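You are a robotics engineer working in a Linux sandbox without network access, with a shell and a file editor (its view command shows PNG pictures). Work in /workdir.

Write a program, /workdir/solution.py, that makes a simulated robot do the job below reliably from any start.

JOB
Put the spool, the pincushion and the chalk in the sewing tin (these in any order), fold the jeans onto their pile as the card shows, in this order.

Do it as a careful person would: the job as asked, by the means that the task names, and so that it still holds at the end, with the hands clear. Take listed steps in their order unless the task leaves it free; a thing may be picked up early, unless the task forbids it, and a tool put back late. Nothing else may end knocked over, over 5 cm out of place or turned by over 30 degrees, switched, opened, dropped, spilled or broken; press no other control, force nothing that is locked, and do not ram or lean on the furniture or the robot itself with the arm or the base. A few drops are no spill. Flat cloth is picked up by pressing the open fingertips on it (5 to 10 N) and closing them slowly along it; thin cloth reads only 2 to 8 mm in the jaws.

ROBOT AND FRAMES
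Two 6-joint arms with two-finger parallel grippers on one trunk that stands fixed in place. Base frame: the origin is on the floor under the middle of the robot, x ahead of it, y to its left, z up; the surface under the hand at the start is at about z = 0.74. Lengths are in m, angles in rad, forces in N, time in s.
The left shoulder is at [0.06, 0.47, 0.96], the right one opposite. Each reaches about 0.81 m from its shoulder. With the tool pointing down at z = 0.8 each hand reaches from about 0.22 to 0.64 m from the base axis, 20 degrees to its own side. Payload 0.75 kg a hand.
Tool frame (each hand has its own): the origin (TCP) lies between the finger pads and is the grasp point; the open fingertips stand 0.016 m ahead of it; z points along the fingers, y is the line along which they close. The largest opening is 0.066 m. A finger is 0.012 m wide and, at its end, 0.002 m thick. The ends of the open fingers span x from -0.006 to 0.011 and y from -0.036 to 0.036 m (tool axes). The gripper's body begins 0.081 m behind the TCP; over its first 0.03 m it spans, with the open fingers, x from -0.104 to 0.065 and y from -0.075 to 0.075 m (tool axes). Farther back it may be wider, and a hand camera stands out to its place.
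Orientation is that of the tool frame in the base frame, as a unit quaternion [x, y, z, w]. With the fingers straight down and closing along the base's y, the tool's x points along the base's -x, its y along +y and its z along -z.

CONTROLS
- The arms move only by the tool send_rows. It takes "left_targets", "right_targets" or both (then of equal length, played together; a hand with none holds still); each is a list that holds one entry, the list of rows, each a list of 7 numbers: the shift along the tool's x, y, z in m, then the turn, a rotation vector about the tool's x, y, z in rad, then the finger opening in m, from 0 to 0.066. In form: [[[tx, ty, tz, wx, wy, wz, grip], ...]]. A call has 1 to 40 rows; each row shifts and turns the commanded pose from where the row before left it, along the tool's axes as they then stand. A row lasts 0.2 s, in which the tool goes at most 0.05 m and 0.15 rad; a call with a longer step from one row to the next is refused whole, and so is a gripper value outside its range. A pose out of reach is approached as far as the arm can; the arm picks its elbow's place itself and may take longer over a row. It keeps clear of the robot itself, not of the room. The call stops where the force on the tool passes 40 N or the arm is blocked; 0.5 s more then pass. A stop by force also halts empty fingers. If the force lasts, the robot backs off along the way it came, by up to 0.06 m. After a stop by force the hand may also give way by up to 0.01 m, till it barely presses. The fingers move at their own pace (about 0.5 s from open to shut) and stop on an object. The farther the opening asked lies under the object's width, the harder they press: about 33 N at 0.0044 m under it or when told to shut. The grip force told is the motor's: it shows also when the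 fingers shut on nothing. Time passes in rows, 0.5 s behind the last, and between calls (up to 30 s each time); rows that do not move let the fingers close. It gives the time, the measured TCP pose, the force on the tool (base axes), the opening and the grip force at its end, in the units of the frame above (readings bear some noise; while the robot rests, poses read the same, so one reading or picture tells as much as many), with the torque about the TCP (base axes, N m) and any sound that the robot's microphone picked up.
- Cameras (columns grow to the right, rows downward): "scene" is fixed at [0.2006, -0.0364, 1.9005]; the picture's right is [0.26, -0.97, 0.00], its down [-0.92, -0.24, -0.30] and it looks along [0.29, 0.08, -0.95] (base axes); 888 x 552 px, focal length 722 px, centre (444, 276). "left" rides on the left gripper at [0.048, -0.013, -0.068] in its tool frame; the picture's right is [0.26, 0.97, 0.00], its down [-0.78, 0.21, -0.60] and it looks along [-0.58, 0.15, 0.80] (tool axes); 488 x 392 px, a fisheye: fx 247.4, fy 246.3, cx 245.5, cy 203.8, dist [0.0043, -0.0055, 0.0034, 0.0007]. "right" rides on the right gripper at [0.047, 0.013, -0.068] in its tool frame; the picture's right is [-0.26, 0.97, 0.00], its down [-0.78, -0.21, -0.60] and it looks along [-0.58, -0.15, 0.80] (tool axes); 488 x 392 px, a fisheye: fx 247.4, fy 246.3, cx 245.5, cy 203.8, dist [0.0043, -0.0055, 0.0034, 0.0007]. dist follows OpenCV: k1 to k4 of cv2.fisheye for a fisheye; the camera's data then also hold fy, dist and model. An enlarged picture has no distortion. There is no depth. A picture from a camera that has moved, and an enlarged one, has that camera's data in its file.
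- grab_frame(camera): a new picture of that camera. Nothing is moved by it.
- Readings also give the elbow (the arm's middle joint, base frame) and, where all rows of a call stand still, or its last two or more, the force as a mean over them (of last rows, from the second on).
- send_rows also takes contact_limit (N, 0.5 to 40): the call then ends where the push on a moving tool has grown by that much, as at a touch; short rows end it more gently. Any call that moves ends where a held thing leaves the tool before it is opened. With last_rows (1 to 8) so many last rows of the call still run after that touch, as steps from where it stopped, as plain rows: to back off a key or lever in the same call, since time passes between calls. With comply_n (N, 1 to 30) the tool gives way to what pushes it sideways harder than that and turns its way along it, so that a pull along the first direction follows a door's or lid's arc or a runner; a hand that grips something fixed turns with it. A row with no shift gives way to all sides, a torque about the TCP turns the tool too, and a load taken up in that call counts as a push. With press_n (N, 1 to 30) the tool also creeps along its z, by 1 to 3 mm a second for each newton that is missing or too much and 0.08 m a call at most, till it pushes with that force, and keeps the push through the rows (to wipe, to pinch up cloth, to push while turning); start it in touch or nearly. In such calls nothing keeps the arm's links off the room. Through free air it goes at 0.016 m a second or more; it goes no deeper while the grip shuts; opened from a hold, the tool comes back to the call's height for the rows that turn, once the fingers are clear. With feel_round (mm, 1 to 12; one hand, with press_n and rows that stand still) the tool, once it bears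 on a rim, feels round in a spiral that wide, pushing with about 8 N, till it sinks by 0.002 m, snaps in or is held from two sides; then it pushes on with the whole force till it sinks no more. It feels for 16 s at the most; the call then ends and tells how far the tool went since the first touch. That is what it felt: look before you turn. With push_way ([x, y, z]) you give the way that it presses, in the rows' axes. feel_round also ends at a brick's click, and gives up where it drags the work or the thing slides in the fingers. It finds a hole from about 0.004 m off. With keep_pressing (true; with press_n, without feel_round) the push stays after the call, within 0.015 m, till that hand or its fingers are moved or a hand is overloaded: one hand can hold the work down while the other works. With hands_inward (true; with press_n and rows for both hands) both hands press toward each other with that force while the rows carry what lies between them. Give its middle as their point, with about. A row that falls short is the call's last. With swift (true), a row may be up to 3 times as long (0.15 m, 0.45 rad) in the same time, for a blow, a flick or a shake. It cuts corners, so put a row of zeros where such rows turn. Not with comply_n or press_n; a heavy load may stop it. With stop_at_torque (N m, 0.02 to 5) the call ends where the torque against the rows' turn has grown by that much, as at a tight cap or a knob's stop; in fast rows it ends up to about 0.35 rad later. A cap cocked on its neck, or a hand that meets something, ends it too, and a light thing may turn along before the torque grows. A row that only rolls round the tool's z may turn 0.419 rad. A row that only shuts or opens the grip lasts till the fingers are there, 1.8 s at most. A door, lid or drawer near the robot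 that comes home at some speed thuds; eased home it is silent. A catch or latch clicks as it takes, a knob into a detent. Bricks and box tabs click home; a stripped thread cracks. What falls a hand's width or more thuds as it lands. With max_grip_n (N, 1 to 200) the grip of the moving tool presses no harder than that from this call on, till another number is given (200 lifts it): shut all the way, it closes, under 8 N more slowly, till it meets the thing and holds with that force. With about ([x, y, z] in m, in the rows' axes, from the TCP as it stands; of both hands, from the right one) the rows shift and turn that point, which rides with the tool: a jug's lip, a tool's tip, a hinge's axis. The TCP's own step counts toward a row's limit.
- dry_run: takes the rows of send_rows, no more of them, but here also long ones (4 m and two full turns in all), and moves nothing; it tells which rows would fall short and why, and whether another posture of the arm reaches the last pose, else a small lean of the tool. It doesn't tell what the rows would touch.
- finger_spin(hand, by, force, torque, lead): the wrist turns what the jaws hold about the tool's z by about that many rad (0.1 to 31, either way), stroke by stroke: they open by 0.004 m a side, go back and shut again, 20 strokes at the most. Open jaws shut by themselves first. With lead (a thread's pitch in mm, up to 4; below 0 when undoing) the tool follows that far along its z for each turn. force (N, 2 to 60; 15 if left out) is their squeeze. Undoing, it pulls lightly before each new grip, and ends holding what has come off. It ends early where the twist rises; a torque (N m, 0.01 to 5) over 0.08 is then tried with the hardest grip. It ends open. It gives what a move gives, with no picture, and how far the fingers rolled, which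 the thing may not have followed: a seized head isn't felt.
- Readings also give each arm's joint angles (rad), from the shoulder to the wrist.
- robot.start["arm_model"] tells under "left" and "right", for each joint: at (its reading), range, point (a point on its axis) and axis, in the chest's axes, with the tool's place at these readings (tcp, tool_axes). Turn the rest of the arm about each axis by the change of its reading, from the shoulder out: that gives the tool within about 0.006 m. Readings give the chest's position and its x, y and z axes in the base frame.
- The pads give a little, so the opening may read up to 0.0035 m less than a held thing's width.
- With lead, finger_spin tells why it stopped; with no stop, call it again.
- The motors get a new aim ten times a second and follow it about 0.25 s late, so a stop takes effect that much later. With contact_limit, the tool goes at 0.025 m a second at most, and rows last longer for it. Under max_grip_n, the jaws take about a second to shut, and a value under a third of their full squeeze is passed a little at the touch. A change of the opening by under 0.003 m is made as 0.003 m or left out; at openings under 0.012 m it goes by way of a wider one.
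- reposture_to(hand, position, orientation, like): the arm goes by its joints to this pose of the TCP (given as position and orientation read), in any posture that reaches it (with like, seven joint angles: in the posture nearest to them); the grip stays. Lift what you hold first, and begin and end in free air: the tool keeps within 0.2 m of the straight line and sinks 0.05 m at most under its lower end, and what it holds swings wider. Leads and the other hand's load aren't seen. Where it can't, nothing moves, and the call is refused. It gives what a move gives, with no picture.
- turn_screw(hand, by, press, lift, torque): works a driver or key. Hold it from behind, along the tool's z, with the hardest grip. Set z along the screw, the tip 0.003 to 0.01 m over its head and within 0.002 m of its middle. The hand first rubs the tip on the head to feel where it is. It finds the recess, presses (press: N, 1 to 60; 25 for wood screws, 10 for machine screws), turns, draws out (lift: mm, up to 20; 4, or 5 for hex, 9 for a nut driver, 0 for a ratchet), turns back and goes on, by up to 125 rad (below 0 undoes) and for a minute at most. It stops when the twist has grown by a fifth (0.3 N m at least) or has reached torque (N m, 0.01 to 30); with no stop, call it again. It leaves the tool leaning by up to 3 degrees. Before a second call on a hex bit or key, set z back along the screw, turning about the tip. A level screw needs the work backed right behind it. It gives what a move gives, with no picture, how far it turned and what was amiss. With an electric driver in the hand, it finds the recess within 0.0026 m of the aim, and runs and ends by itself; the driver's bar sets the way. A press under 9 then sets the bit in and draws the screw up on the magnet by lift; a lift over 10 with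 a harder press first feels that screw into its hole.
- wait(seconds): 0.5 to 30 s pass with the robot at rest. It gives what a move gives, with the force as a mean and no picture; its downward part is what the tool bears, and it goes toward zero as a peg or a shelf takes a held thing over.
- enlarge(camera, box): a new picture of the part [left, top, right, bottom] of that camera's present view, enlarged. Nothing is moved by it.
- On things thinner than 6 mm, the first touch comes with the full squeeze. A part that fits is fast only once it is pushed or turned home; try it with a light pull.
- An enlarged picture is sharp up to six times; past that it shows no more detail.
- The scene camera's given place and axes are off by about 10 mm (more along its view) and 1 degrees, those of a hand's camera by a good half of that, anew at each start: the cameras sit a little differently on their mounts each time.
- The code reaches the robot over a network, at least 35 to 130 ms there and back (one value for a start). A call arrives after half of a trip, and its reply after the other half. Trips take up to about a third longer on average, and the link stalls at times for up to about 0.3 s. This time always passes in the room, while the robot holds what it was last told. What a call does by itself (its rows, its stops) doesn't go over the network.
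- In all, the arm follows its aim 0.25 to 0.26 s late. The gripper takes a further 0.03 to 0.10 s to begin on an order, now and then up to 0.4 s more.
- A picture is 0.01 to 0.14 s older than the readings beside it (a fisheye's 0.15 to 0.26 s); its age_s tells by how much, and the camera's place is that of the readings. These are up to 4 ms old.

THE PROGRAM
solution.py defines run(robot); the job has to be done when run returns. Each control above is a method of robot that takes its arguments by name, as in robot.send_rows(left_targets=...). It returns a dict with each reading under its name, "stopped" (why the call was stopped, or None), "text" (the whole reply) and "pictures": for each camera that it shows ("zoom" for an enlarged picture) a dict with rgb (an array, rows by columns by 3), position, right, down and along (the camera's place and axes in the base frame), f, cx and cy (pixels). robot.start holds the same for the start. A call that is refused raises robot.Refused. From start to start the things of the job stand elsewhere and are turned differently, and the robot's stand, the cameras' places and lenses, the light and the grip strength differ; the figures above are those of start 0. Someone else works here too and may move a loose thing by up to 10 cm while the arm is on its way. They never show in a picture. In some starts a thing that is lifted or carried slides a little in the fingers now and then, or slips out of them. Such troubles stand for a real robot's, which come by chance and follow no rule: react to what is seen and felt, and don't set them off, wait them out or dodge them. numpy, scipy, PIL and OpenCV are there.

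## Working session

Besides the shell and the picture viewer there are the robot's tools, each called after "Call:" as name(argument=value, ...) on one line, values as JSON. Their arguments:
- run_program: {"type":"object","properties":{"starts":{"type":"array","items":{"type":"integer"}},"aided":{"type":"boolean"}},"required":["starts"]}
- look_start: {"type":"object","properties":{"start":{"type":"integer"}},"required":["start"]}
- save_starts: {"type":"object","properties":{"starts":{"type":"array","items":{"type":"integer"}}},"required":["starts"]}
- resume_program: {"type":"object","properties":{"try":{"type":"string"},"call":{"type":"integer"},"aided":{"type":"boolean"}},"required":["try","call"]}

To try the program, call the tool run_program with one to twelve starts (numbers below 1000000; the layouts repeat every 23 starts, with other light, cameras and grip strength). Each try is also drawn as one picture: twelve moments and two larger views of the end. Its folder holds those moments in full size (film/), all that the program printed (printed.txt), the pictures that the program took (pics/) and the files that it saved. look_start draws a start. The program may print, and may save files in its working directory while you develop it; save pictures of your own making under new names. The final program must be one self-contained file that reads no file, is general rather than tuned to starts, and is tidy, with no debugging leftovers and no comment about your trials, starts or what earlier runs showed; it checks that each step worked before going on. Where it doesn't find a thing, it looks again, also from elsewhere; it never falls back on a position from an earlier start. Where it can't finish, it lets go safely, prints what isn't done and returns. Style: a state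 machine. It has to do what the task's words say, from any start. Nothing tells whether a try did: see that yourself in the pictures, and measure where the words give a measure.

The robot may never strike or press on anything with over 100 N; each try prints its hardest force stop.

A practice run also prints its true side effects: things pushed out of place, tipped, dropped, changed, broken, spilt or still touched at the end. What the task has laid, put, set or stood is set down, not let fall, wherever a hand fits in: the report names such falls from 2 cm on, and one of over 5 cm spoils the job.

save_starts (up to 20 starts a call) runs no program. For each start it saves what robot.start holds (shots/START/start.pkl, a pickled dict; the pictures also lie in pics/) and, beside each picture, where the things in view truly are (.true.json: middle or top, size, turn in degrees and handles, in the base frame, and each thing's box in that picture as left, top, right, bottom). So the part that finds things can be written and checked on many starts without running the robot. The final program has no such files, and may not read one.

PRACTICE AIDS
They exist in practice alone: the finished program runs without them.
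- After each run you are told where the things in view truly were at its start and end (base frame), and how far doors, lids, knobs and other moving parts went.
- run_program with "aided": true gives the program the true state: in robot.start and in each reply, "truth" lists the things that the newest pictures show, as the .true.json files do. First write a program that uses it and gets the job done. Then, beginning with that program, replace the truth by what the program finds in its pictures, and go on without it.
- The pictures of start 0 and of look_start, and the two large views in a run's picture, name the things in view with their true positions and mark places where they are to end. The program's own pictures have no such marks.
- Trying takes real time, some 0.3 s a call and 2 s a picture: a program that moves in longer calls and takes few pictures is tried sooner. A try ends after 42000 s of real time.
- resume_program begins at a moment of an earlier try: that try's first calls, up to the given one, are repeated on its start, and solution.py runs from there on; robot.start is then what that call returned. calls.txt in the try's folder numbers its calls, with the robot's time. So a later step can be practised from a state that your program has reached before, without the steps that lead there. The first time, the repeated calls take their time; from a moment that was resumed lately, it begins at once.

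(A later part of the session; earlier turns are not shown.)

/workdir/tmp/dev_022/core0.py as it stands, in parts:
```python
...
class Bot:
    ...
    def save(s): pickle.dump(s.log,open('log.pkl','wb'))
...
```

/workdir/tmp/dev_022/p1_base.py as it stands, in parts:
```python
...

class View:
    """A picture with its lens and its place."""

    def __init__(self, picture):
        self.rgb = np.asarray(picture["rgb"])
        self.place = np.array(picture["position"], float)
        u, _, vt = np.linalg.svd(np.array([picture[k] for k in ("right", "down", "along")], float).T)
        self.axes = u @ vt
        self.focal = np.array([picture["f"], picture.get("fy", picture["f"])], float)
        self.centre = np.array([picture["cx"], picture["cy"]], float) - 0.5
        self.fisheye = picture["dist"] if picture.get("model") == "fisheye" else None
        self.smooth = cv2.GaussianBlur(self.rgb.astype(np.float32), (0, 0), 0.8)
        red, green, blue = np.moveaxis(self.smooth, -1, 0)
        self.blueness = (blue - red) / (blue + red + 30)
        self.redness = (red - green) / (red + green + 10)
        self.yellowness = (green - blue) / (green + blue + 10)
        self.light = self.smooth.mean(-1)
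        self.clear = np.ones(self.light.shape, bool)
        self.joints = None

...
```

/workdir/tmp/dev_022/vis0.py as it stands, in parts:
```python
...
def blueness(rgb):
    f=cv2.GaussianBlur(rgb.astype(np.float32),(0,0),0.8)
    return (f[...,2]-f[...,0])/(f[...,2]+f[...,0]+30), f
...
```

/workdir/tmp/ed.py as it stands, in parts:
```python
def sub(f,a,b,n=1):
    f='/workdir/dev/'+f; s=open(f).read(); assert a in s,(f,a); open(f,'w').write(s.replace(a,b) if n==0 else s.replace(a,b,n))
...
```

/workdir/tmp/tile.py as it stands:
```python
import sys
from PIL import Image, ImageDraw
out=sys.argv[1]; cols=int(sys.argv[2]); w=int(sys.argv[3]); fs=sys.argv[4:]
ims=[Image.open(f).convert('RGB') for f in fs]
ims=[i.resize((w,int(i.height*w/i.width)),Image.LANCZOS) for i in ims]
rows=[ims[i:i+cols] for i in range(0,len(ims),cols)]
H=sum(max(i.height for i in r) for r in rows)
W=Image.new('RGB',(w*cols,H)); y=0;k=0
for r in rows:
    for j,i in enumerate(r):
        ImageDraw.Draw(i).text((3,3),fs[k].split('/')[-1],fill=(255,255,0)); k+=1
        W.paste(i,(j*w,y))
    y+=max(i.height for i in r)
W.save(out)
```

View /workdir/runs/023_start203/film.png

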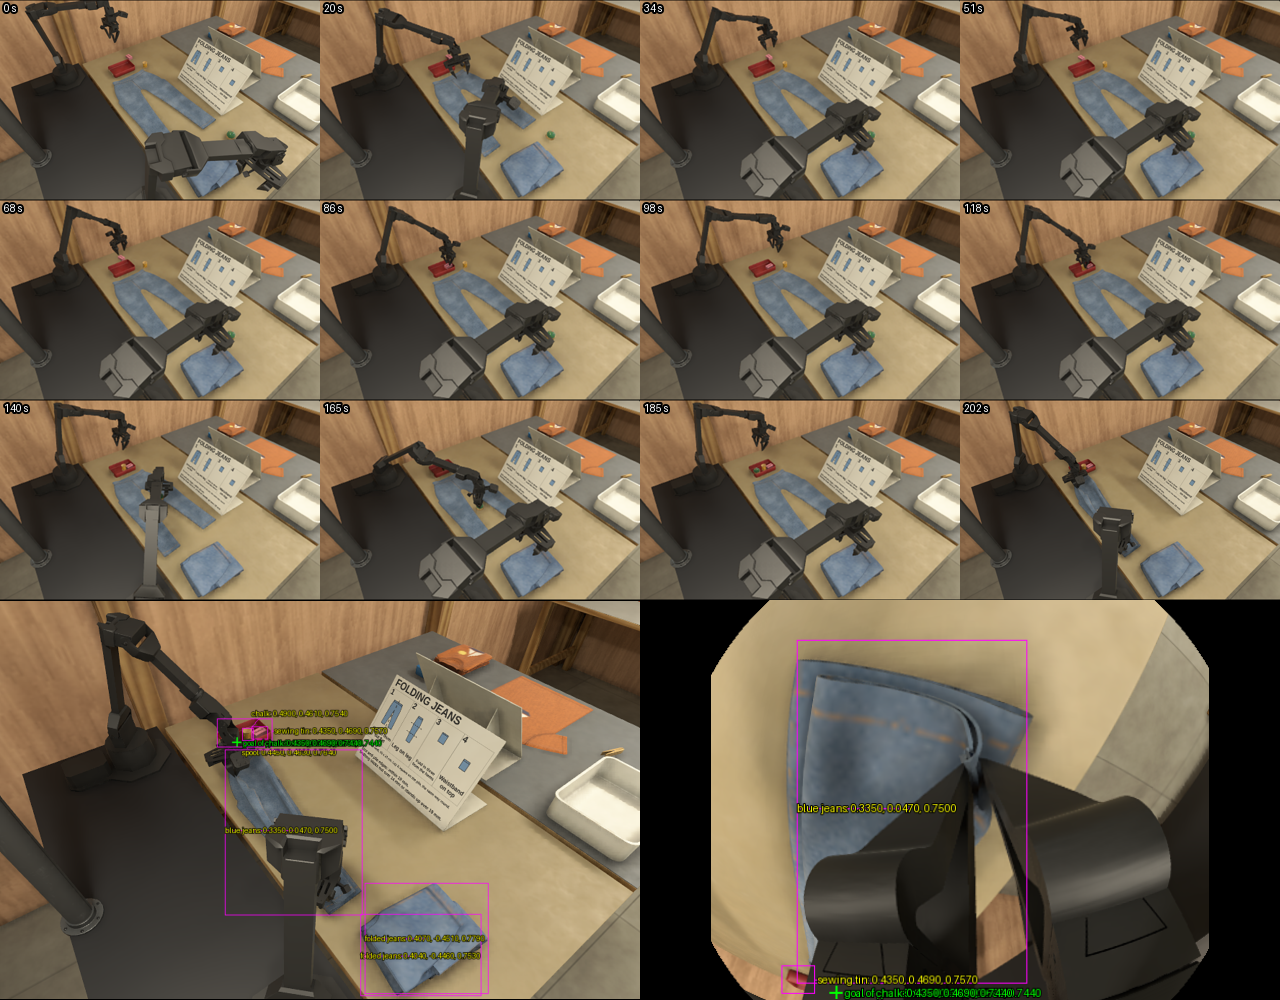

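```bash
cd /workdir && python3 tmp/tile.py tmp/t.png 2 800 runs/023_start203/pics/190_zoom.png runs/023_start203/pics/191_left.png
```

```text
(no output)
```

View /workdir/tmp/t.png

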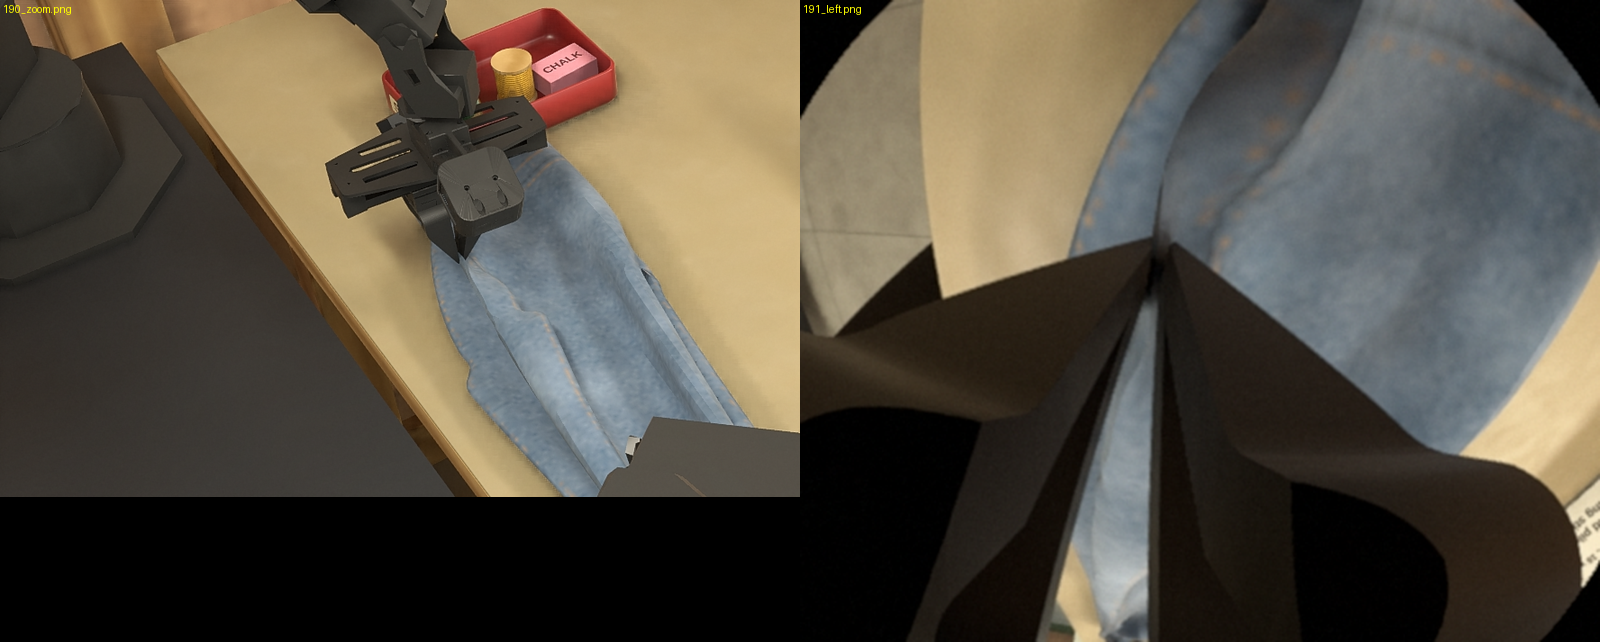

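```bash
cd /workdir && grep -n "blueness\|with_glare" dev/p[1-6]*.py | grep -v "^dev/p1_base.py:1[5-9]" ; grep -n "def with_glare" -A14 dev/p4_things.py; cat tmp/ed.py; cat build.py
```

```text
dev/p1_base.py:139:        self.blueness = (blue - red) / (blue + red + 30)
dev/p3_cloth.py:26:        votes += list(view.sample(view.blueness, pixels)[seen] > 0.01)
dev/p3_cloth.py:49:                blueness = view.sample(view.blueness, pixels)
dev/p3_cloth.py:50:                denim |= seen & (blueness > 0.01)
dev/p3_cloth.py:51:                bare |= seen & (blueness < -0.01)
dev/p4_things.py:100:def with_glare(view, blob, window):
dev/p4_things.py:179:        whole = with_glare(view, blob, window)
100:def with_glare(view, blob, window):
101-    """A patch of colour together with the white glare that adjoins it."""
102-    glare = (view.light[window] > 215) & (view.yellowness[window] < 0.04) & view.clear[window]
103-    return ndimage.binary_fill_holes(ndimage.binary_propagation(blob, mask=blob | glare))
104-
105-
106-def contrast(view, blob, window):
107-    """How sharply a patch's colour ends at its rim: a thing's does, a gleam's doesn't."""
108-    inner = blob & ~ndimage.binary_erosion(blob, iterations=4)
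109-    outer = ndimage.binary_dilation(blob, iterations=4) & ~ndimage.binary_dilation(blob) & view.clear[window]
110-    if not outer.any():
111-        return 0.0
112-    hues = view.redness[window], view.yellowness[window]
113-    return np.hypot(*[np.median(hue[inner]) - np.median(hue[outer]) for hue in hues])
114-
def sub(f,a,b,n=1):
    f='/workdir/dev/'+f; s=open(f).read(); assert a in s,(f,a); open(f,'w').write(s.replace(a,b) if n==0 else s.replace(a,b,n))
def between(f,a,b,new):
    f='/workdir/dev/'+f; s=open(f).read(); i=s.index(a); j=s.index(b,i+1) if b else len(s); open(f,'w').write(s[:i]+new+s[j:])
"""usage: build.py final | build.py dev [start,start,...] [NAME=value ...]  (concatenates the dev parts into solution.py)"""
import sys, pickle, glob, re, os, numpy as np
src=''.join(open(f).read() for f in sorted(glob.glob('dev/p[0-9]*.py')))
if sys.argv[1]=='final':
    src=''.join(l for l in src.splitlines(True) if not l.rstrip().endswith('#D'))
    assert not re.search(r'\b(keep|say|show|truth|zoom)\(',src), re.findall(r'.*\b(?:keep|say|show|truth|zoom)\(.*',src)
else:
    keys={}; extra='STOP_AT=None\n'
    for a in sys.argv[2:]:
        if '=' in a: extra+=a+'\n'; continue
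        for i,n in enumerate(a.split(',')):
            s=pickle.load(open(f'shots/{n}/start.pkl','rb')); keys[tuple(float(x) for x in np.round(s['pictures']['scene']['position'],2))]=i
    src+=open('dev/dbg.py').read()+f'KEYS={keys}\n'+extra
compile(src,'solution.py','exec'); open('solution.py','w').write(src)
```

```bash
cd /workdir && cat > tmp/glare.py <<'E'
import sys, glob, os, numpy as np, cv2
from scipy import ndimage
from PIL import Image, ImageDraw
def washed(smooth, blueness):
    white = (smooth.min(-1) > 240) & (np.abs(blueness) <= 0.015)
    labels, count = ndimage.label(white)
    rim = ndimage.grey_dilation(labels, size=5) * ~white
    blue = np.bincount(rim[blueness > 0.015], minlength=count + 1)
    bare = np.bincount(rim[blueness < -0.015], minlength=count + 1)
    return white, labels, blue, bare
if __name__ == '__main__':
    rows=[]
    for d in sorted(glob.glob('runs/022_start*'))+sorted(glob.glob('runs/019_start*')):
        worst=[]
        for f in sorted(glob.glob(d+'/pics/*.png')):
            rgb=np.array(Image.open(f).convert('RGB')); s=cv2.GaussianBlur(rgb.astype(np.float32),(0,0),0.8)
            b=(s[...,2]-s[...,0])/(s[...,2]+s[...,0]+30)
            white,labels,blue,bare=washed(s,b)
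            size=np.bincount(labels.ravel(),minlength=len(blue)); share=blue/(blue+bare+1)
            for k in range(1,len(size)):
                if size[k]>300: rows.append((f,size[k],share[k]))
            worst.append(size[1:][share[1:]>0.25].sum())
        print(d, max(worst), sum(w>500 for w in worst))
    sh=np.array([r[2] for r in rows]); print(np.histogram(sh,bins=np.r_[0,0.01,0.05,0.1,0.15,0.2,0.25,0.3,0.4,0.5,0.7,1.01]))
    for r in rows:
        if 0.05<r[2]<0.35 and r[1]>1000: print(r)
E
python3 tmp/glare.py
```

```text
runs/022_start200 1474 3
runs/022_start201 64436 43
runs/022_start202 1 0
runs/022_start203 268 0
runs/022_start204 4157 3
runs/022_start205 2898 2
runs/022_start206 18146 13
runs/022_start207 3994 3
runs/022_start208 228 0
runs/022_start209 26356 32
runs/022_start210 25 0
runs/022_start211 1647 1
runs/019_start100 104 0
runs/019_start101 24 0
runs/019_start102 3380 4
runs/019_start103 1393 2
runs/019_start104 9520 4
runs/019_start105 10105 5
runs/019_start106 69 0
runs/019_start107 745 1
runs/019_start108 53 0
runs/019_start109 10910 2
runs/019_start110 1 0
runs/019_start111 3509 3
(array([626,  45,  67,  53,  35,  23,  23,  24,  16,  43, 191]), array([0.  , 0.01, 0.05, 0.1 , 0.15, 0.2 , 0.25, 0.3 , 0.4 , 0.5 , 0.7 ,
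       1.01]))
('runs/022_start200/pics/222_right.png', np.int64(1232), np.float64(0.1846590909090909))
('runs/022_start201/pics/000_right.png', np.int64(15124), np.float64(0.061293599729089064))
('runs/022_start201/pics/007_left.png', np.int64(11828), np.float64(0.10168674698795181))
('runs/022_start201/pics/010_left.png', np.int64(42055), np.float64(0.3333333333333333))
('runs/022_start201/pics/011_right.png', np.int64(1341), np.float64(0.08924949290060852))
('runs/022_start201/pics/011_right.png', np.int64(1886), np.float64(0.26059979317476734))
('runs/022_start201/pics/013_left.png', np.int64(27852), np.float64(0.06404565630944832))
('runs/022_start201/pics/013_left.png', np.int64(1441), np.float64(0.34309623430962344))
('runs/022_start201/pics/014_right.png', np.int64(16099), np.float64(0.0910757946210269))
('runs/022_start201/pics/017_left.png', np.int64(34912), np.float64(0.11807534029756252))
('runs/022_start201/pics/017_left.png', np.int64(1375), np.float64(0.16369529983792544))
('runs/022_start201/pics/018_right.png', np.int64(7382), np.float64(0.17743445692883894))
('runs/022_start201/pics/018_right.png', np.int64(2096), np.float64(0.05029013539651837))
('runs/022_start201/pics/021_right.png', np.int64(12033), np.float64(0.0549278091650973))
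('runs/022_start201/pics/030_left.png', np.int64(3354), np.float64(0.06789413118527042))
('runs/022_start201/pics/060_left.png', np.int64(3603), np.float64(0.05562273276904474))
('runs/022_start201/pics/111_left.png', np.int64(19706), np.float64(0.0762097942625326))
('runs/022_start201/pics/138_right.png', np.int64(6672), np.float64(0.05119735755573906))
('runs/022_start201/pics/144_left.png', np.int64(10227), np.float64(0.08570449091532396))
('runs/022_start201/pics/144_left.png', np.int64(1634), np.float64(0.08045977011494253))
('runs/022_start201/pics/145_right.png', np.int64(5501), np.float64(0.06692015209125475))
('runs/022_start201/pics/157_right.png', np.int64(5064), np.float64(0.15384615384615385))
('runs/022_start201/pics/157_right.png', np.int64(8107), np.float64(0.1469387755102041))
('runs/022_start204/pics/013_left.png', np.int64(4106), np.float64(0.323846908734053))
('runs/022_start204/pics/017_left.png', np.int64(3574), np.float64(0.2718253968253968))
('runs/022_start204/pics/020_left.png', np.int64(2879), np.float64(0.14242652599849284))
('runs/022_start204/pics/021_right.png', np.int64(12678), np.float64(0.09252495738982225))
('runs/022_start204/pics/110_left.png', np.int64(1789), np.float64(0.23728813559322035))
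('runs/022_start204/pics/110_left.png', np.int64(2627), np.float64(0.12038523274478331))
('runs/022_start204/pics/110_left.png', np.int64(1749), np.float64(0.1589648798521257))
('runs/022_start204/pics/132_right.png', np.int64(1130), np.float64(0.13432835820895522))
('runs/022_start204/pics/193_right.png', np.int64(1229), np.float64(0.07922912205567452))
('runs/022_start205/pics/066_left.png', np.int64(2199), np.float64(0.27586206896551724))
('runs/022_start205/pics/073_left.png', np.int64(1252), np.float64(0.17063492063492064))
('runs/022_start206/pics/000_left.png', np.int64(5045), np.float64(0.2627986348122867))
('runs/022_start206/pics/007_left.png', np.int64(6242), np.float64(0.058056872037914695))
('runs/022_start206/pics/007_left.png', np.int64(1061), np.float64(0.25757575757575757))
('runs/022_start206/pics/013_left.png', np.int64(23006), np.float64(0.20427881297446515))
('runs/022_start206/pics/017_left.png', np.int64(4092), np.float64(0.1888162672476398))
('runs/022_start206/pics/017_left.png', np.int64(8094), np.float64(0.11478599221789883))
('runs/022_start206/pics/017_left.png', np.int64(5452), np.float64(0.3480314960629921))
('runs/022_start206/pics/020_left.png', np.int64(13198), np.float64(0.3329048843187661))
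('runs/022_start206/pics/023_left.png', np.int64(1223), np.float64(0.17647058823529413))
('runs/022_start206/pics/023_left.png', np.int64(5726), np.float64(0.2702078521939954))
('runs/022_start206/pics/060_left.png', np.int64(2459), np.float64(0.24131944444444445))
('runs/022_start206/pics/089_left.png', np.int64(2718), np.float64(0.1994261119081779))
('runs/022_start206/pics/112_left.png', np.int64(9140), np.float64(0.27993779160186627))
('runs/022_start206/pics/147_left.png', np.int64(2567), np.float64(0.1728))
('runs/022_start206/pics/161_left.png', np.int64(3966), np.float64(0.14826498422712933))
('runs/022_start206/pics/168_left.png', np.int64(9713), np.float64(0.05311355311355311))
('runs/022_start206/pics/179_left.png', np.int64(2752), np.float64(0.06391752577319587))
('runs/022_start207/pics/000_right.png', np.int64(11549), np.float64(0.18674136321195145))
('runs/022_start207/pics/017_left.png', np.int64(2597), np.float64(0.1829787234042553))
('runs/022_start207/pics/018_right.png', np.int64(4607), np.float64(0.10718358038768529))
('runs/022_start207/pics/020_left.png', np.int64(3956), np.float64(0.34140969162995594))
('runs/022_start207/pics/020_left.png', np.int64(6791), np.float64(0.1890048154093098))
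('runs/022_start207/pics/021_right.png', np.int64(1368), np.float64(0.22727272727272727))
('runs/022_start207/pics/024_right.png', np.int64(5191), np.float64(0.10034305317324185))
('runs/022_start207/pics/096_right.png', np.int64(1966), np.float64(0.10764872521246459))
('runs/022_start207/pics/117_left.png', np.int64(11453), np.float64(0.07584706248057196))
('runs/022_start207/pics/154_left.png', np.int64(2006), np.float64(0.11561264822134387))
('runs/022_start207/pics/157_left.png', np.int64(1417), np.float64(0.09947643979057591))
('runs/022_start207/pics/158_right.png', np.int64(2531), np.float64(0.12640449438202248))
('runs/022_start207/pics/164_left.png', np.int64(6474), np.float64(0.24928639391056137))
('runs/022_start207/pics/165_right.png', np.int64(1133), np.float64(0.07792207792207792))
('runs/022_start207/pics/171_left.png', np.int64(2472), np.float64(0.10178384050367262))
('runs/022_start207/pics/203_left.png', np.int64(1540), np.float64(0.09523809523809523))
('runs/022_start208/pics/011_right.png', np.int64(1025), np.float64(0.20512820512820512))
('runs/022_start208/pics/022_right.png', np.int64(2333), np.float64(0.13883299798792756))
('runs/022_start208/pics/024_left.png', np.int64(1498), np.float64(0.1318051575931232))
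('runs/022_start208/pics/025_right.png', np.int64(3827), np.float64(0.0691619202603743))
('runs/022_start208/pics/139_right.png', np.int64(2974), np.float64(0.1726315789473684))
('runs/022_start209/pics/000_left.png', np.int64(3570), np.float64(0.06868131868131869))
('runs/022_start209/pics/003_left.png', np.int64(1198), np.float64(0.11401425178147269))
('runs/022_start209/pics/007_left.png', np.int64(2949), np.float64(0.2926587301587302))
('runs/022_start209/pics/007_left.png', np.int64(14504), np.float64(0.08765432098765433))
('runs/022_start209/pics/010_left.png', np.int64(21537), np.float64(0.32448733413751507))
('runs/022_start209/pics/010_left.png', np.int64(1855), np.float64(0.27631578947368424))
('runs/022_start209/pics/014_left.png', np.int64(24671), np.float64(0.13371675053918045))
('runs/022_start209/pics/017_left.png', np.int64(31920), np.float64(0.0987602437486867))
('runs/022_start209/pics/017_left.png', np.int64(2371), np.float64(0.1270096463022508))
('runs/022_start209/pics/021_left.png', np.int64(16498), np.float64(0.1908713692946058))
('runs/022_start209/pics/024_left.png', np.int64(8486), np.float64(0.05698672911787666))
('runs/022_start209/pics/067_left.png', np.int64(3174), np.float64(0.2379862700228833))
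('runs/022_start209/pics/112_left.png', np.int64(25094), np.float64(0.24906430758761483))
('runs/022_start209/pics/135_left.png', np.int64(7205), np.float64(0.15873015873015872))
('runs/022_start209/pics/143_left.png', np.int64(9184), np.float64(0.07512402551381998))
('runs/022_start209/pics/143_left.png', np.int64(2399), np.float64(0.16))
('runs/022_start209/pics/150_left.png', np.int64(9153), np.float64(0.052349791790600834))
('runs/022_start209/pics/154_left.png', np.int64(1628), np.float64(0.06324786324786325))
('runs/022_start209/pics/161_left.png', np.int64(1864), np.float64(0.05454545454545454))
('runs/022_start209/pics/175_left.png', np.int64(2642), np.float64(0.058823529411764705))
('runs/022_start209/pics/189_left.png', np.int64(35677), np.float64(0.06912))
('runs/022_start210/pics/013_left.png', np.int64(3499), np.float64(0.2355864811133201))
('runs/022_start210/pics/018_right.png', np.int64(6474), np.float64(0.10374414976599064))
('runs/022_start210/pics/024_right.png', np.int64(1759), np.float64(0.06358381502890173))
('runs/022_start210/pics/024_right.png', np.int64(1318), np.float64(0.10850439882697947))
('runs/022_start210/pics/088_right.png', np.int64(1868), np.float64(0.09703504043126684))
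('runs/022_start210/pics/101_right.png', np.int64(1543), np.float64(0.07818930041152264))
('runs/022_start211/pics/011_right.png', np.int64(1647), np.float64(0.288135593220339))
('runs/022_start211/pics/014_right.png', np.int64(3130), np.float64(0.10112359550561797))
('runs/022_start211/pics/014_right.png', np.int64(2900), np.float64(0.11553030303030302))
('runs/019_start100/pics/010_left.png', np.int64(1758), np.float64(0.11702127659574468))
('runs/019_start100/pics/013_left.png', np.int64(5600), np.float64(0.2055299539170507))
('runs/019_start100/pics/020_left.png', np.int64(2364), np.float64(0.136310223266745))
('runs/019_start100/pics/154_left.png', np.int64(1138), np.float64(0.16964285714285715))
('runs/019_start102/pics/000_left.png', np.int64(1082), np.float64(0.14814814814814814))
('runs/019_start102/pics/010_left.png', np.int64(6492), np.float64(0.1445859872611465))
('runs/019_start102/pics/014_right.png', np.int64(3544), np.float64(0.15629984051036683))
('runs/019_start102/pics/014_right.png', np.int64(3056), np.float64(0.14676258992805755))
('runs/019_start102/pics/017_left.png', np.int64(1231), np.float64(0.19369369369369369))
('runs/019_start102/pics/017_left.png', np.int64(2811), np.float64(0.1341614906832298))
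('runs/019_start102/pics/020_left.png', np.int64(10989), np.float64(0.0884065643197459))
('runs/019_start102/pics/023_left.png', np.int64(3885), np.float64(0.13024282560706402))
('runs/019_start102/pics/147_left.png', np.int64(1741), np.float64(0.06610407876230662))
('runs/019_start102/pics/157_left.png', np.int64(3380), np.float64(0.3228882833787466))
('runs/019_start102/pics/158_right.png', np.int64(1167), np.float64(0.25888324873096447))
('runs/019_start102/pics/191_left.png', np.int64(4056), np.float64(0.13047445255474452))
('runs/019_start104/pics/192_left.png', np.int64(2923), np.float64(0.22131147540983606))
('runs/019_start105/pics/000_left.png', np.int64(2078), np.float64(0.22992700729927007))
('runs/019_start105/pics/004_right.png', np.int64(4187), np.float64(0.07673060884070058))
('runs/019_start105/pics/010_left.png', np.int64(1115), np.float64(0.2446236559139785))
('runs/019_start105/pics/013_left.png', np.int64(9676), np.float64(0.27135135135135136))
('runs/019_start105/pics/017_left.png', np.int64(17751), np.float64(0.09920484664899659))
('runs/019_start105/pics/021_right.png', np.int64(3832), np.float64(0.21764220939818632))
('runs/019_start105/pics/023_left.png', np.int64(2464), np.float64(0.22894424673784106))
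('runs/019_start105/pics/024_right.png', np.int64(7104), np.float64(0.10350584307178631))
('runs/019_start105/pics/041_left.png', np.int64(1831), np.float64(0.2928416485900217))
('runs/019_start105/pics/054_left.png', np.int64(2055), np.float64(0.05102040816326531))
('runs/019_start105/pics/080_left.png', np.int64(6631), np.float64(0.12640449438202248))
('runs/019_start105/pics/089_left.png', np.int64(1785), np.float64(0.11737089201877934))
('runs/019_start105/pics/089_left.png', np.int64(1256), np.float64(0.17228464419475656))
('runs/019_start105/pics/128_left.png', np.int64(18441), np.float64(0.11985216473072861))
('runs/019_start105/pics/149_left.png', np.int64(2931), np.float64(0.05673758865248227))
('runs/019_start105/pics/152_left.png', np.int64(3561), np.float64(0.2895927601809955))
('runs/019_start105/pics/153_right.png', np.int64(5060), np.float64(0.20741989881956155))
('runs/019_start105/pics/159_left.png', np.int64(5875), np.float64(0.16079632465543645))
('runs/019_start105/pics/193_left.png', np.int64(7202), np.float64(0.18160377358490565))
('runs/019_start105/pics/211_right.png', np.int64(3073), np.float64(0.0625))
('runs/019_start105/pics/218_right.png', np.int64(3428), np.float64(0.09671361502347418))
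('runs/019_start105/pics/241_right.png', np.int64(3444), np.float64(0.13963039014373715))
('runs/019_start106/pics/168_right.png', np.int64(2384), np.float64(0.16387337057728119))
('runs/019_start107/pics/000_scene.png', np.int64(1732), np.float64(0.08372093023255814))
('runs/019_start107/pics/011_right.png', np.int64(1275), np.float64(0.13648293963254593))
('runs/019_start107/pics/223_right.png', np.int64(1239), np.float64(0.11730205278592376))
('runs/019_start108/pics/021_left.png', np.int64(7831), np.float64(0.07834101382488479))
('runs/019_start108/pics/024_left.png', np.int64(3467), np.float64(0.14354644149577805))
('runs/019_start108/pics/031_left.png', np.int64(3527), np.float64(0.11419753086419752))
('runs/019_start108/pics/144_left.png', np.int64(1473), np.float64(0.11280487804878049))
('runs/019_start108/pics/161_left.png', np.int64(4881), np.float64(0.058823529411764705))
('runs/019_start108/pics/166_left.png', np.int64(1042), np.float64(0.16374269005847952))
('runs/019_start108/pics/173_left.png', np.int64(1959), np.float64(0.11728395061728394))
('runs/019_start108/pics/201_left.png', np.int64(1019), np.float64(0.05063291139240506))
('runs/019_start109/pics/000_right.png', np.int64(10908), np.float64(0.28792007266121705))
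('runs/019_start110/pics/099_right.png', np.int64(2588), np.float64(0.08951965065502183))
('runs/019_start111/pics/010_left.png', np.int64(1323), np.float64(0.12832929782082325))
('runs/019_start111/pics/013_left.png', np.int64(1064), np.float64(0.13615023474178403))
('runs/019_start111/pics/017_left.png', np.int64(9834), np.float64(0.06080206985769728))
('runs/019_start111/pics/020_left.png', np.int64(3490), np.float64(0.28582259287338896))
('runs/019_start111/pics/155_left.png', np.int64(1017), np.float64(0.3182897862232779))
```

```bash
cd /workdir && cat > tmp/glare2.py <<'E'
import sys, numpy as np, cv2
sys.path.insert(0,'tmp')
from glare import washed
from PIL import Image, ImageDraw
from scipy import ndimage
ims=[]
for f in sys.argv[1:]:
    r,n=f.split('/'); r='runs/'+r.replace('_','_start')+'/pics/'+n+'.png'
    rgb=np.array(Image.open(r).convert('RGB')); s=cv2.GaussianBlur(rgb.astype(np.float32),(0,0),0.8)
    b=(s[...,2]-s[...,0])/(s[...,2]+s[...,0]+30)
    white,labels,blue,bare=washed(s,b); share=blue/(blue+bare+1); size=np.bincount(labels.ravel())
    o=rgb.copy(); o[white&(share[labels]>0.25)]=(0,255,0); o[white&(share[labels]<=0.25)]=(255,0,255)
    im=Image.fromarray(o); d=ImageDraw.Draw(im); d.text((3,3),f,fill=(255,0,0))
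    for k in np.flatnonzero(size>800):
        if k: y,x=ndimage.center_of_mass(labels==k); d.text((x,y),f'{share[k]:.2f}',fill=(0,0,0))
    ims.append(im.resize((390,313)))
cols=5; out=Image.new('RGB',(390*cols,313*((len(ims)+cols-1)//cols)))
for k,i in enumerate(ims): out.paste(i,(k%cols*390,k//cols*313))
out.save('tmp/t.png')
E
python3 tmp/glare2.py 022_201/{007_left,010_left,013_left,017_left,133_left,137_left,138_right,151_left,155_left,157_right,173_left,184_left} 022_206/{013_left,168_left,161_left} 022_209/{014_left,150_left,161_left,189_left,175_left} 019_105/{159_left,193_left,241_right} 022_207/{164_left,203_left}
```

```text
(no output)
```

View /workdir/tmp/t.png

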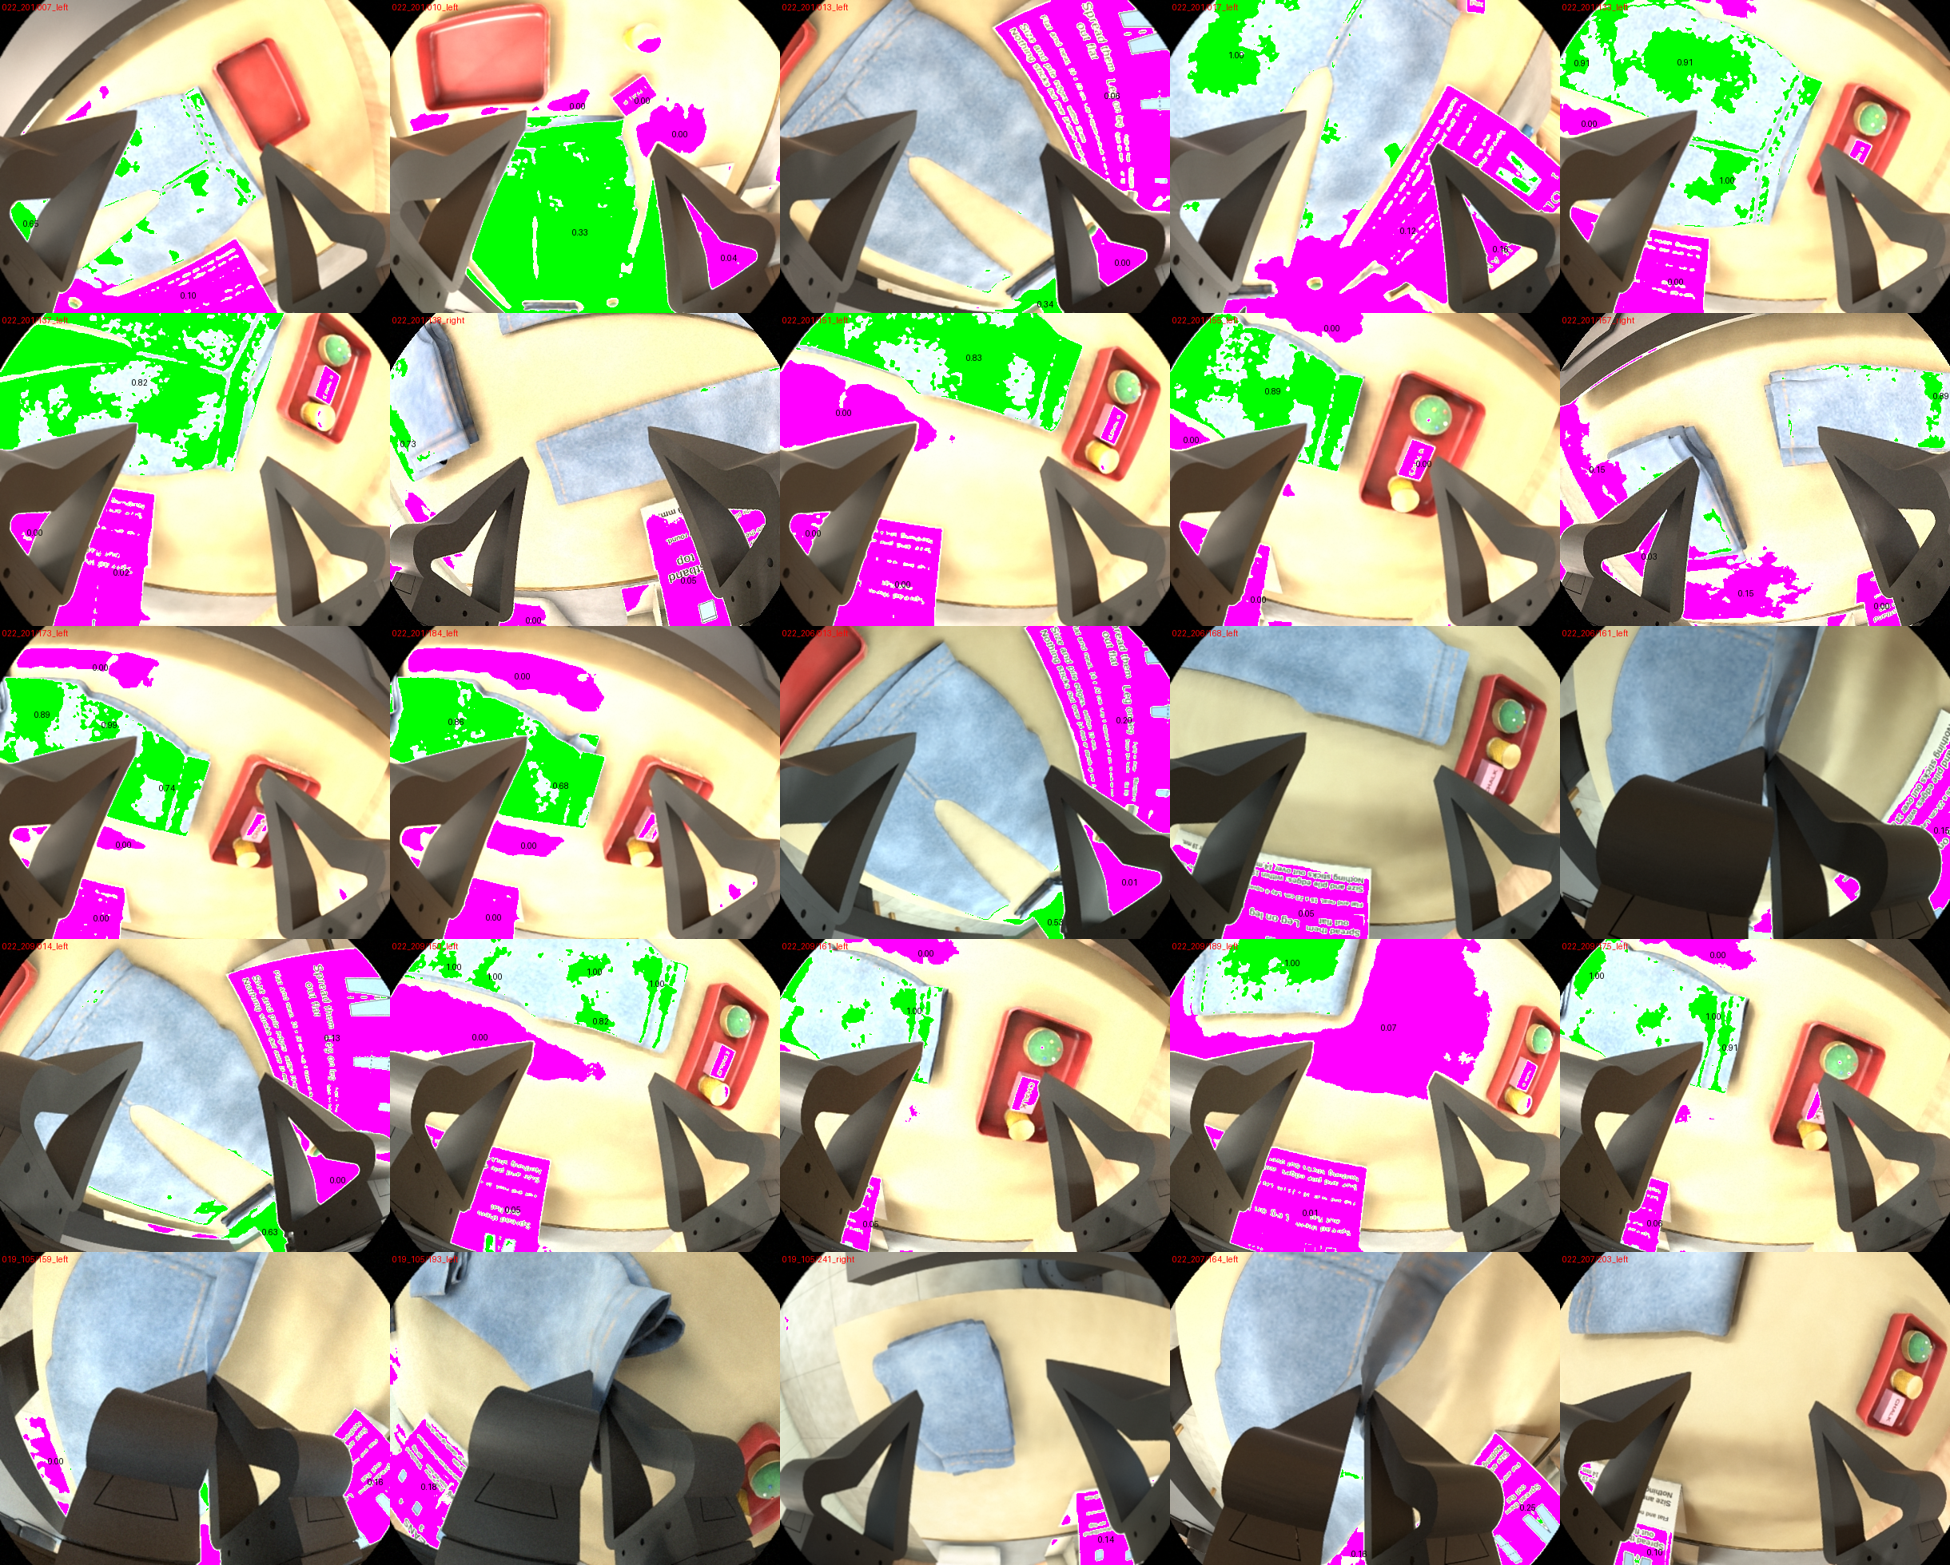

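```bash
cd /workdir && python3 - <<'E'
import sys; sys.path.insert(0,'tmp')
from ed import *
sub('p1_base.py','''class View:
    """A picture with''','''def washed_out(colours, blueness):
    """Where bright light turns denim white: the patches of white whose rim is mostly blue."""
    white = (colours.min(-1) > 240) & (np.abs(blueness) <= 0.015)
    labels, count = ndimage.label(white)
    rim = ndimage.grey_dilation(labels, size=5) * ~white
    blue, bare = (np.bincount(rim[sign * blueness > 0.015], minlength=count + 1) for sign in (1, -1))
    return white & (blue > bare)[labels]


class View:
    """A picture with''')
sub('p1_base.py','''        self.redness = (red - green)''','''        self.blueness[washed_out(self.smooth, self.blueness)] = 0.03
        self.redness = (red - green)''')
E
python3 - <<'E'
import numpy as np, glob
from PIL import Image
for r in ['022_start%d'%i for i in range(200,212)]+['019_start%d'%i for i in range(100,112)]:
    o=[]
    for c in ('left','right'):
        m=[np.array(Image.open(f).convert('RGB')).mean() for f in sorted(glob.glob(f'/workdir/runs/{r}/pics/*_{c}.png'))]
        o.append(np.percentile(m,[10,50,90]).round().tolist())
    print(r,o)
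E
sed -n 1,40p tmp/see.py | head -30; grep -n "def look_down" -A6 dev/p6_job.py; grep -n "def calibrate" -A28 dev/p6_job.py
```

```text
022_start200 [[98.0, 107.0, 128.0], [122.0, 129.0, 136.0]]
022_start201 [[168.0, 183.0, 193.0], [156.0, 167.0, 181.0]]
022_start202 [[92.0, 102.0, 117.0], [104.0, 117.0, 130.0]]
022_start203 [[93.0, 102.0, 115.0], [115.0, 125.0, 138.0]]
022_start204 [[123.0, 132.0, 147.0], [135.0, 151.0, 169.0]]
022_start205 [[100.0, 112.0, 129.0], [105.0, 113.0, 127.0]]
022_start206 [[122.0, 138.0, 155.0], [118.0, 130.0, 145.0]]
022_start207 [[135.0, 146.0, 160.0], [141.0, 154.0, 163.0]]
022_start208 [[124.0, 133.0, 146.0], [137.0, 156.0, 172.0]]
022_start209 [[161.0, 176.0, 185.0], [123.0, 137.0, 149.0]]
022_start210 [[97.0, 105.0, 119.0], [133.0, 142.0, 146.0]]
022_start211 [[105.0, 113.0, 129.0], [133.0, 145.0, 163.0]]
019_start100 [[117.0, 134.0, 148.0], [98.0, 111.0, 123.0]]
019_start101 [[102.0, 111.0, 123.0], [104.0, 116.0, 129.0]]
019_start102 [[101.0, 116.0, 131.0], [114.0, 124.0, 134.0]]
019_start103 [[97.0, 113.0, 127.0], [127.0, 137.0, 144.0]]
019_start104 [[112.0, 126.0, 133.0], [121.0, 132.0, 148.0]]
019_start105 [[135.0, 151.0, 161.0], [136.0, 157.0, 171.0]]
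019_start106 [[86.0, 104.0, 114.0], [124.0, 134.0, 144.0]]
019_start107 [[104.0, 125.0, 132.0], [118.0, 132.0, 145.0]]
019_start108 [[107.0, 125.0, 141.0], [112.0, 124.0, 133.0]]
019_start109 [[96.0, 109.0, 121.0], [119.0, 130.0, 151.0]]
019_start110 [[90.0, 102.0, 116.0], [116.0, 126.0, 134.0]]
019_start111 [[106.0, 115.0, 136.0], [107.0, 124.0, 133.0]]
"""see.py cols width run:tag[,tag..] ...   tag@z -> orthophoto in the jeans frame"""
import sys,pickle,glob
exec(open('/workdir/dev/p1_base.py').read())
from PIL import Image, ImageDraw
def load(run):
    P,extra=pickle.load(open(glob.glob(f'/workdir/runs/{run}*/pics.pkl' if '_' not in run else f'/workdir/runs/{run}/pics.pkl')[0],'rb')); out={}
    for tag,d in P:
        pic=dict(rgb=d['rgb'],position=d['place'],right=d['axes'][:,0],down=d['axes'][:,1],along=d['axes'][:,2],f=d['focal'][0],fy=d['focal'][1],cx=d['centre'][0]+.5,cy=d['centre'][1]+.5)
        if d['fisheye'] is not None: pic.update(model='fisheye',dist=d['fisheye'])
        v=View(pic); v.clear=np.unpackbits(d['clear'])[:v.light.size].reshape(v.light.shape).astype(bool); v.joints=d['joints']
        k=tag;i=1
        while k in out: i+=1;k=f'{tag}#{i}'
        out[k]=v
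    return out,extra
def ortho(v,J,z,box=(-0.23,0.05,-0.04,0.69),res=0.001):
    U,V=np.meshgrid(np.arange(box[1],box[0],-res),np.arange(box[3],box[2],-res),indexing='ij')
    u=v.project(at_height(J.out(np.stack([U,V],-1)),z)).astype(np.float32)
    return cv2.remap(v.rgb,u[...,0],u[...,1],cv2.INTER_CUBIC)
def tile(ims,cols,w,out='/workdir/tmp/t.png'):
    ims=[(n,Image.fromarray(i)) for n,i in ims]; ims=[(n,i.resize((w,int(i.height*w/i.width)),Image.LANCZOS)) for n,i in ims]
    rows=[ims[i:i+cols] for i in range(0,len(ims),cols)]; W=Image.new('RGB',(w*cols,sum(max(i.height for _,i in r) for r in rows))); y=0
    for r in rows:
        for j,(n,i) in enumerate(r): ImageDraw.Draw(i).text((3,3),n,fill=(255,0,0)); W.paste(i,(j*w,y))
        y+=max(i.height for _,i in r)
    W.save(out)
if __name__=='__main__':
    ims=[]
    for a in sys.argv[3:]:
        runs,tags=a.split(':'); num,starts=runs.split('/')
        for s in starts.split(','):
319:    def look_down(self, places, height=0.24, yaw=None):
320-        """A picture from above {side: place} with each of these hands."""
321-        yaw = self.jeans.yaw if yaw is None else yaw
322-        poses = {side: self.body.above(side, place, height, yaw) for side, place in places.items()}
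323-        return self.body.look_from(poses)
324-
325-    def find_jeans(self):
101:    def calibrate(self):
102-        """Calibrate arms and cameras on the spread jeans, and see where everything else is."""
103-        views = self.survey(0.02 * self.attempt("find the spread jeans", 3))
104-        self.jeans, share = calibrate_arms(list(self.arms.values()), views)
105-        dev_calibrated(self, views, share)  #D
106-        if share < 0.45:
107-            return self.calibrate
108-        self.body.scene_pose = calibrate_scene(View(self.body.robot.start["pictures"]["scene"]), self.jeans)
109-        beyond_hems = Frame(self.jeans.out((-0.03, -0.22)), self.jeans.yaw)
110-        box = Footprint(views["right"], beyond_hems, (0.28, 0.21), [PILE_TOP - 0.01],
111-                        lambda local: local[..., 1] < 0.15).box(np.arange(-45, 45))
112-        if box is None:
113-            return self.calibrate
114-        self.pile = box[0]
115-        pile_truth(self, box[1])  #D
116-        for name in ("tin", *THINGS):
117-            self.sight(name, views["left"] + views["right"])
118-        self.withdraw(*SIDES)
119-        return self.check_tin
120-
121-    # ------------------------------------------------ the sewing things
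122-
123-    def hand_for(self, name):
124-        """The hand that takes a thing: the left, which reaches the tin, unless the right does much better."""
125-        left, right = (lean_needed(self.arms[side], self.seen[name].place) for side in SIDES)
126-        return "left" if left <= max(30, right) else "right"
127-
128-    def choose_thing(self):
129-        """Go on with the thing nearest to the left shoulder."""
```

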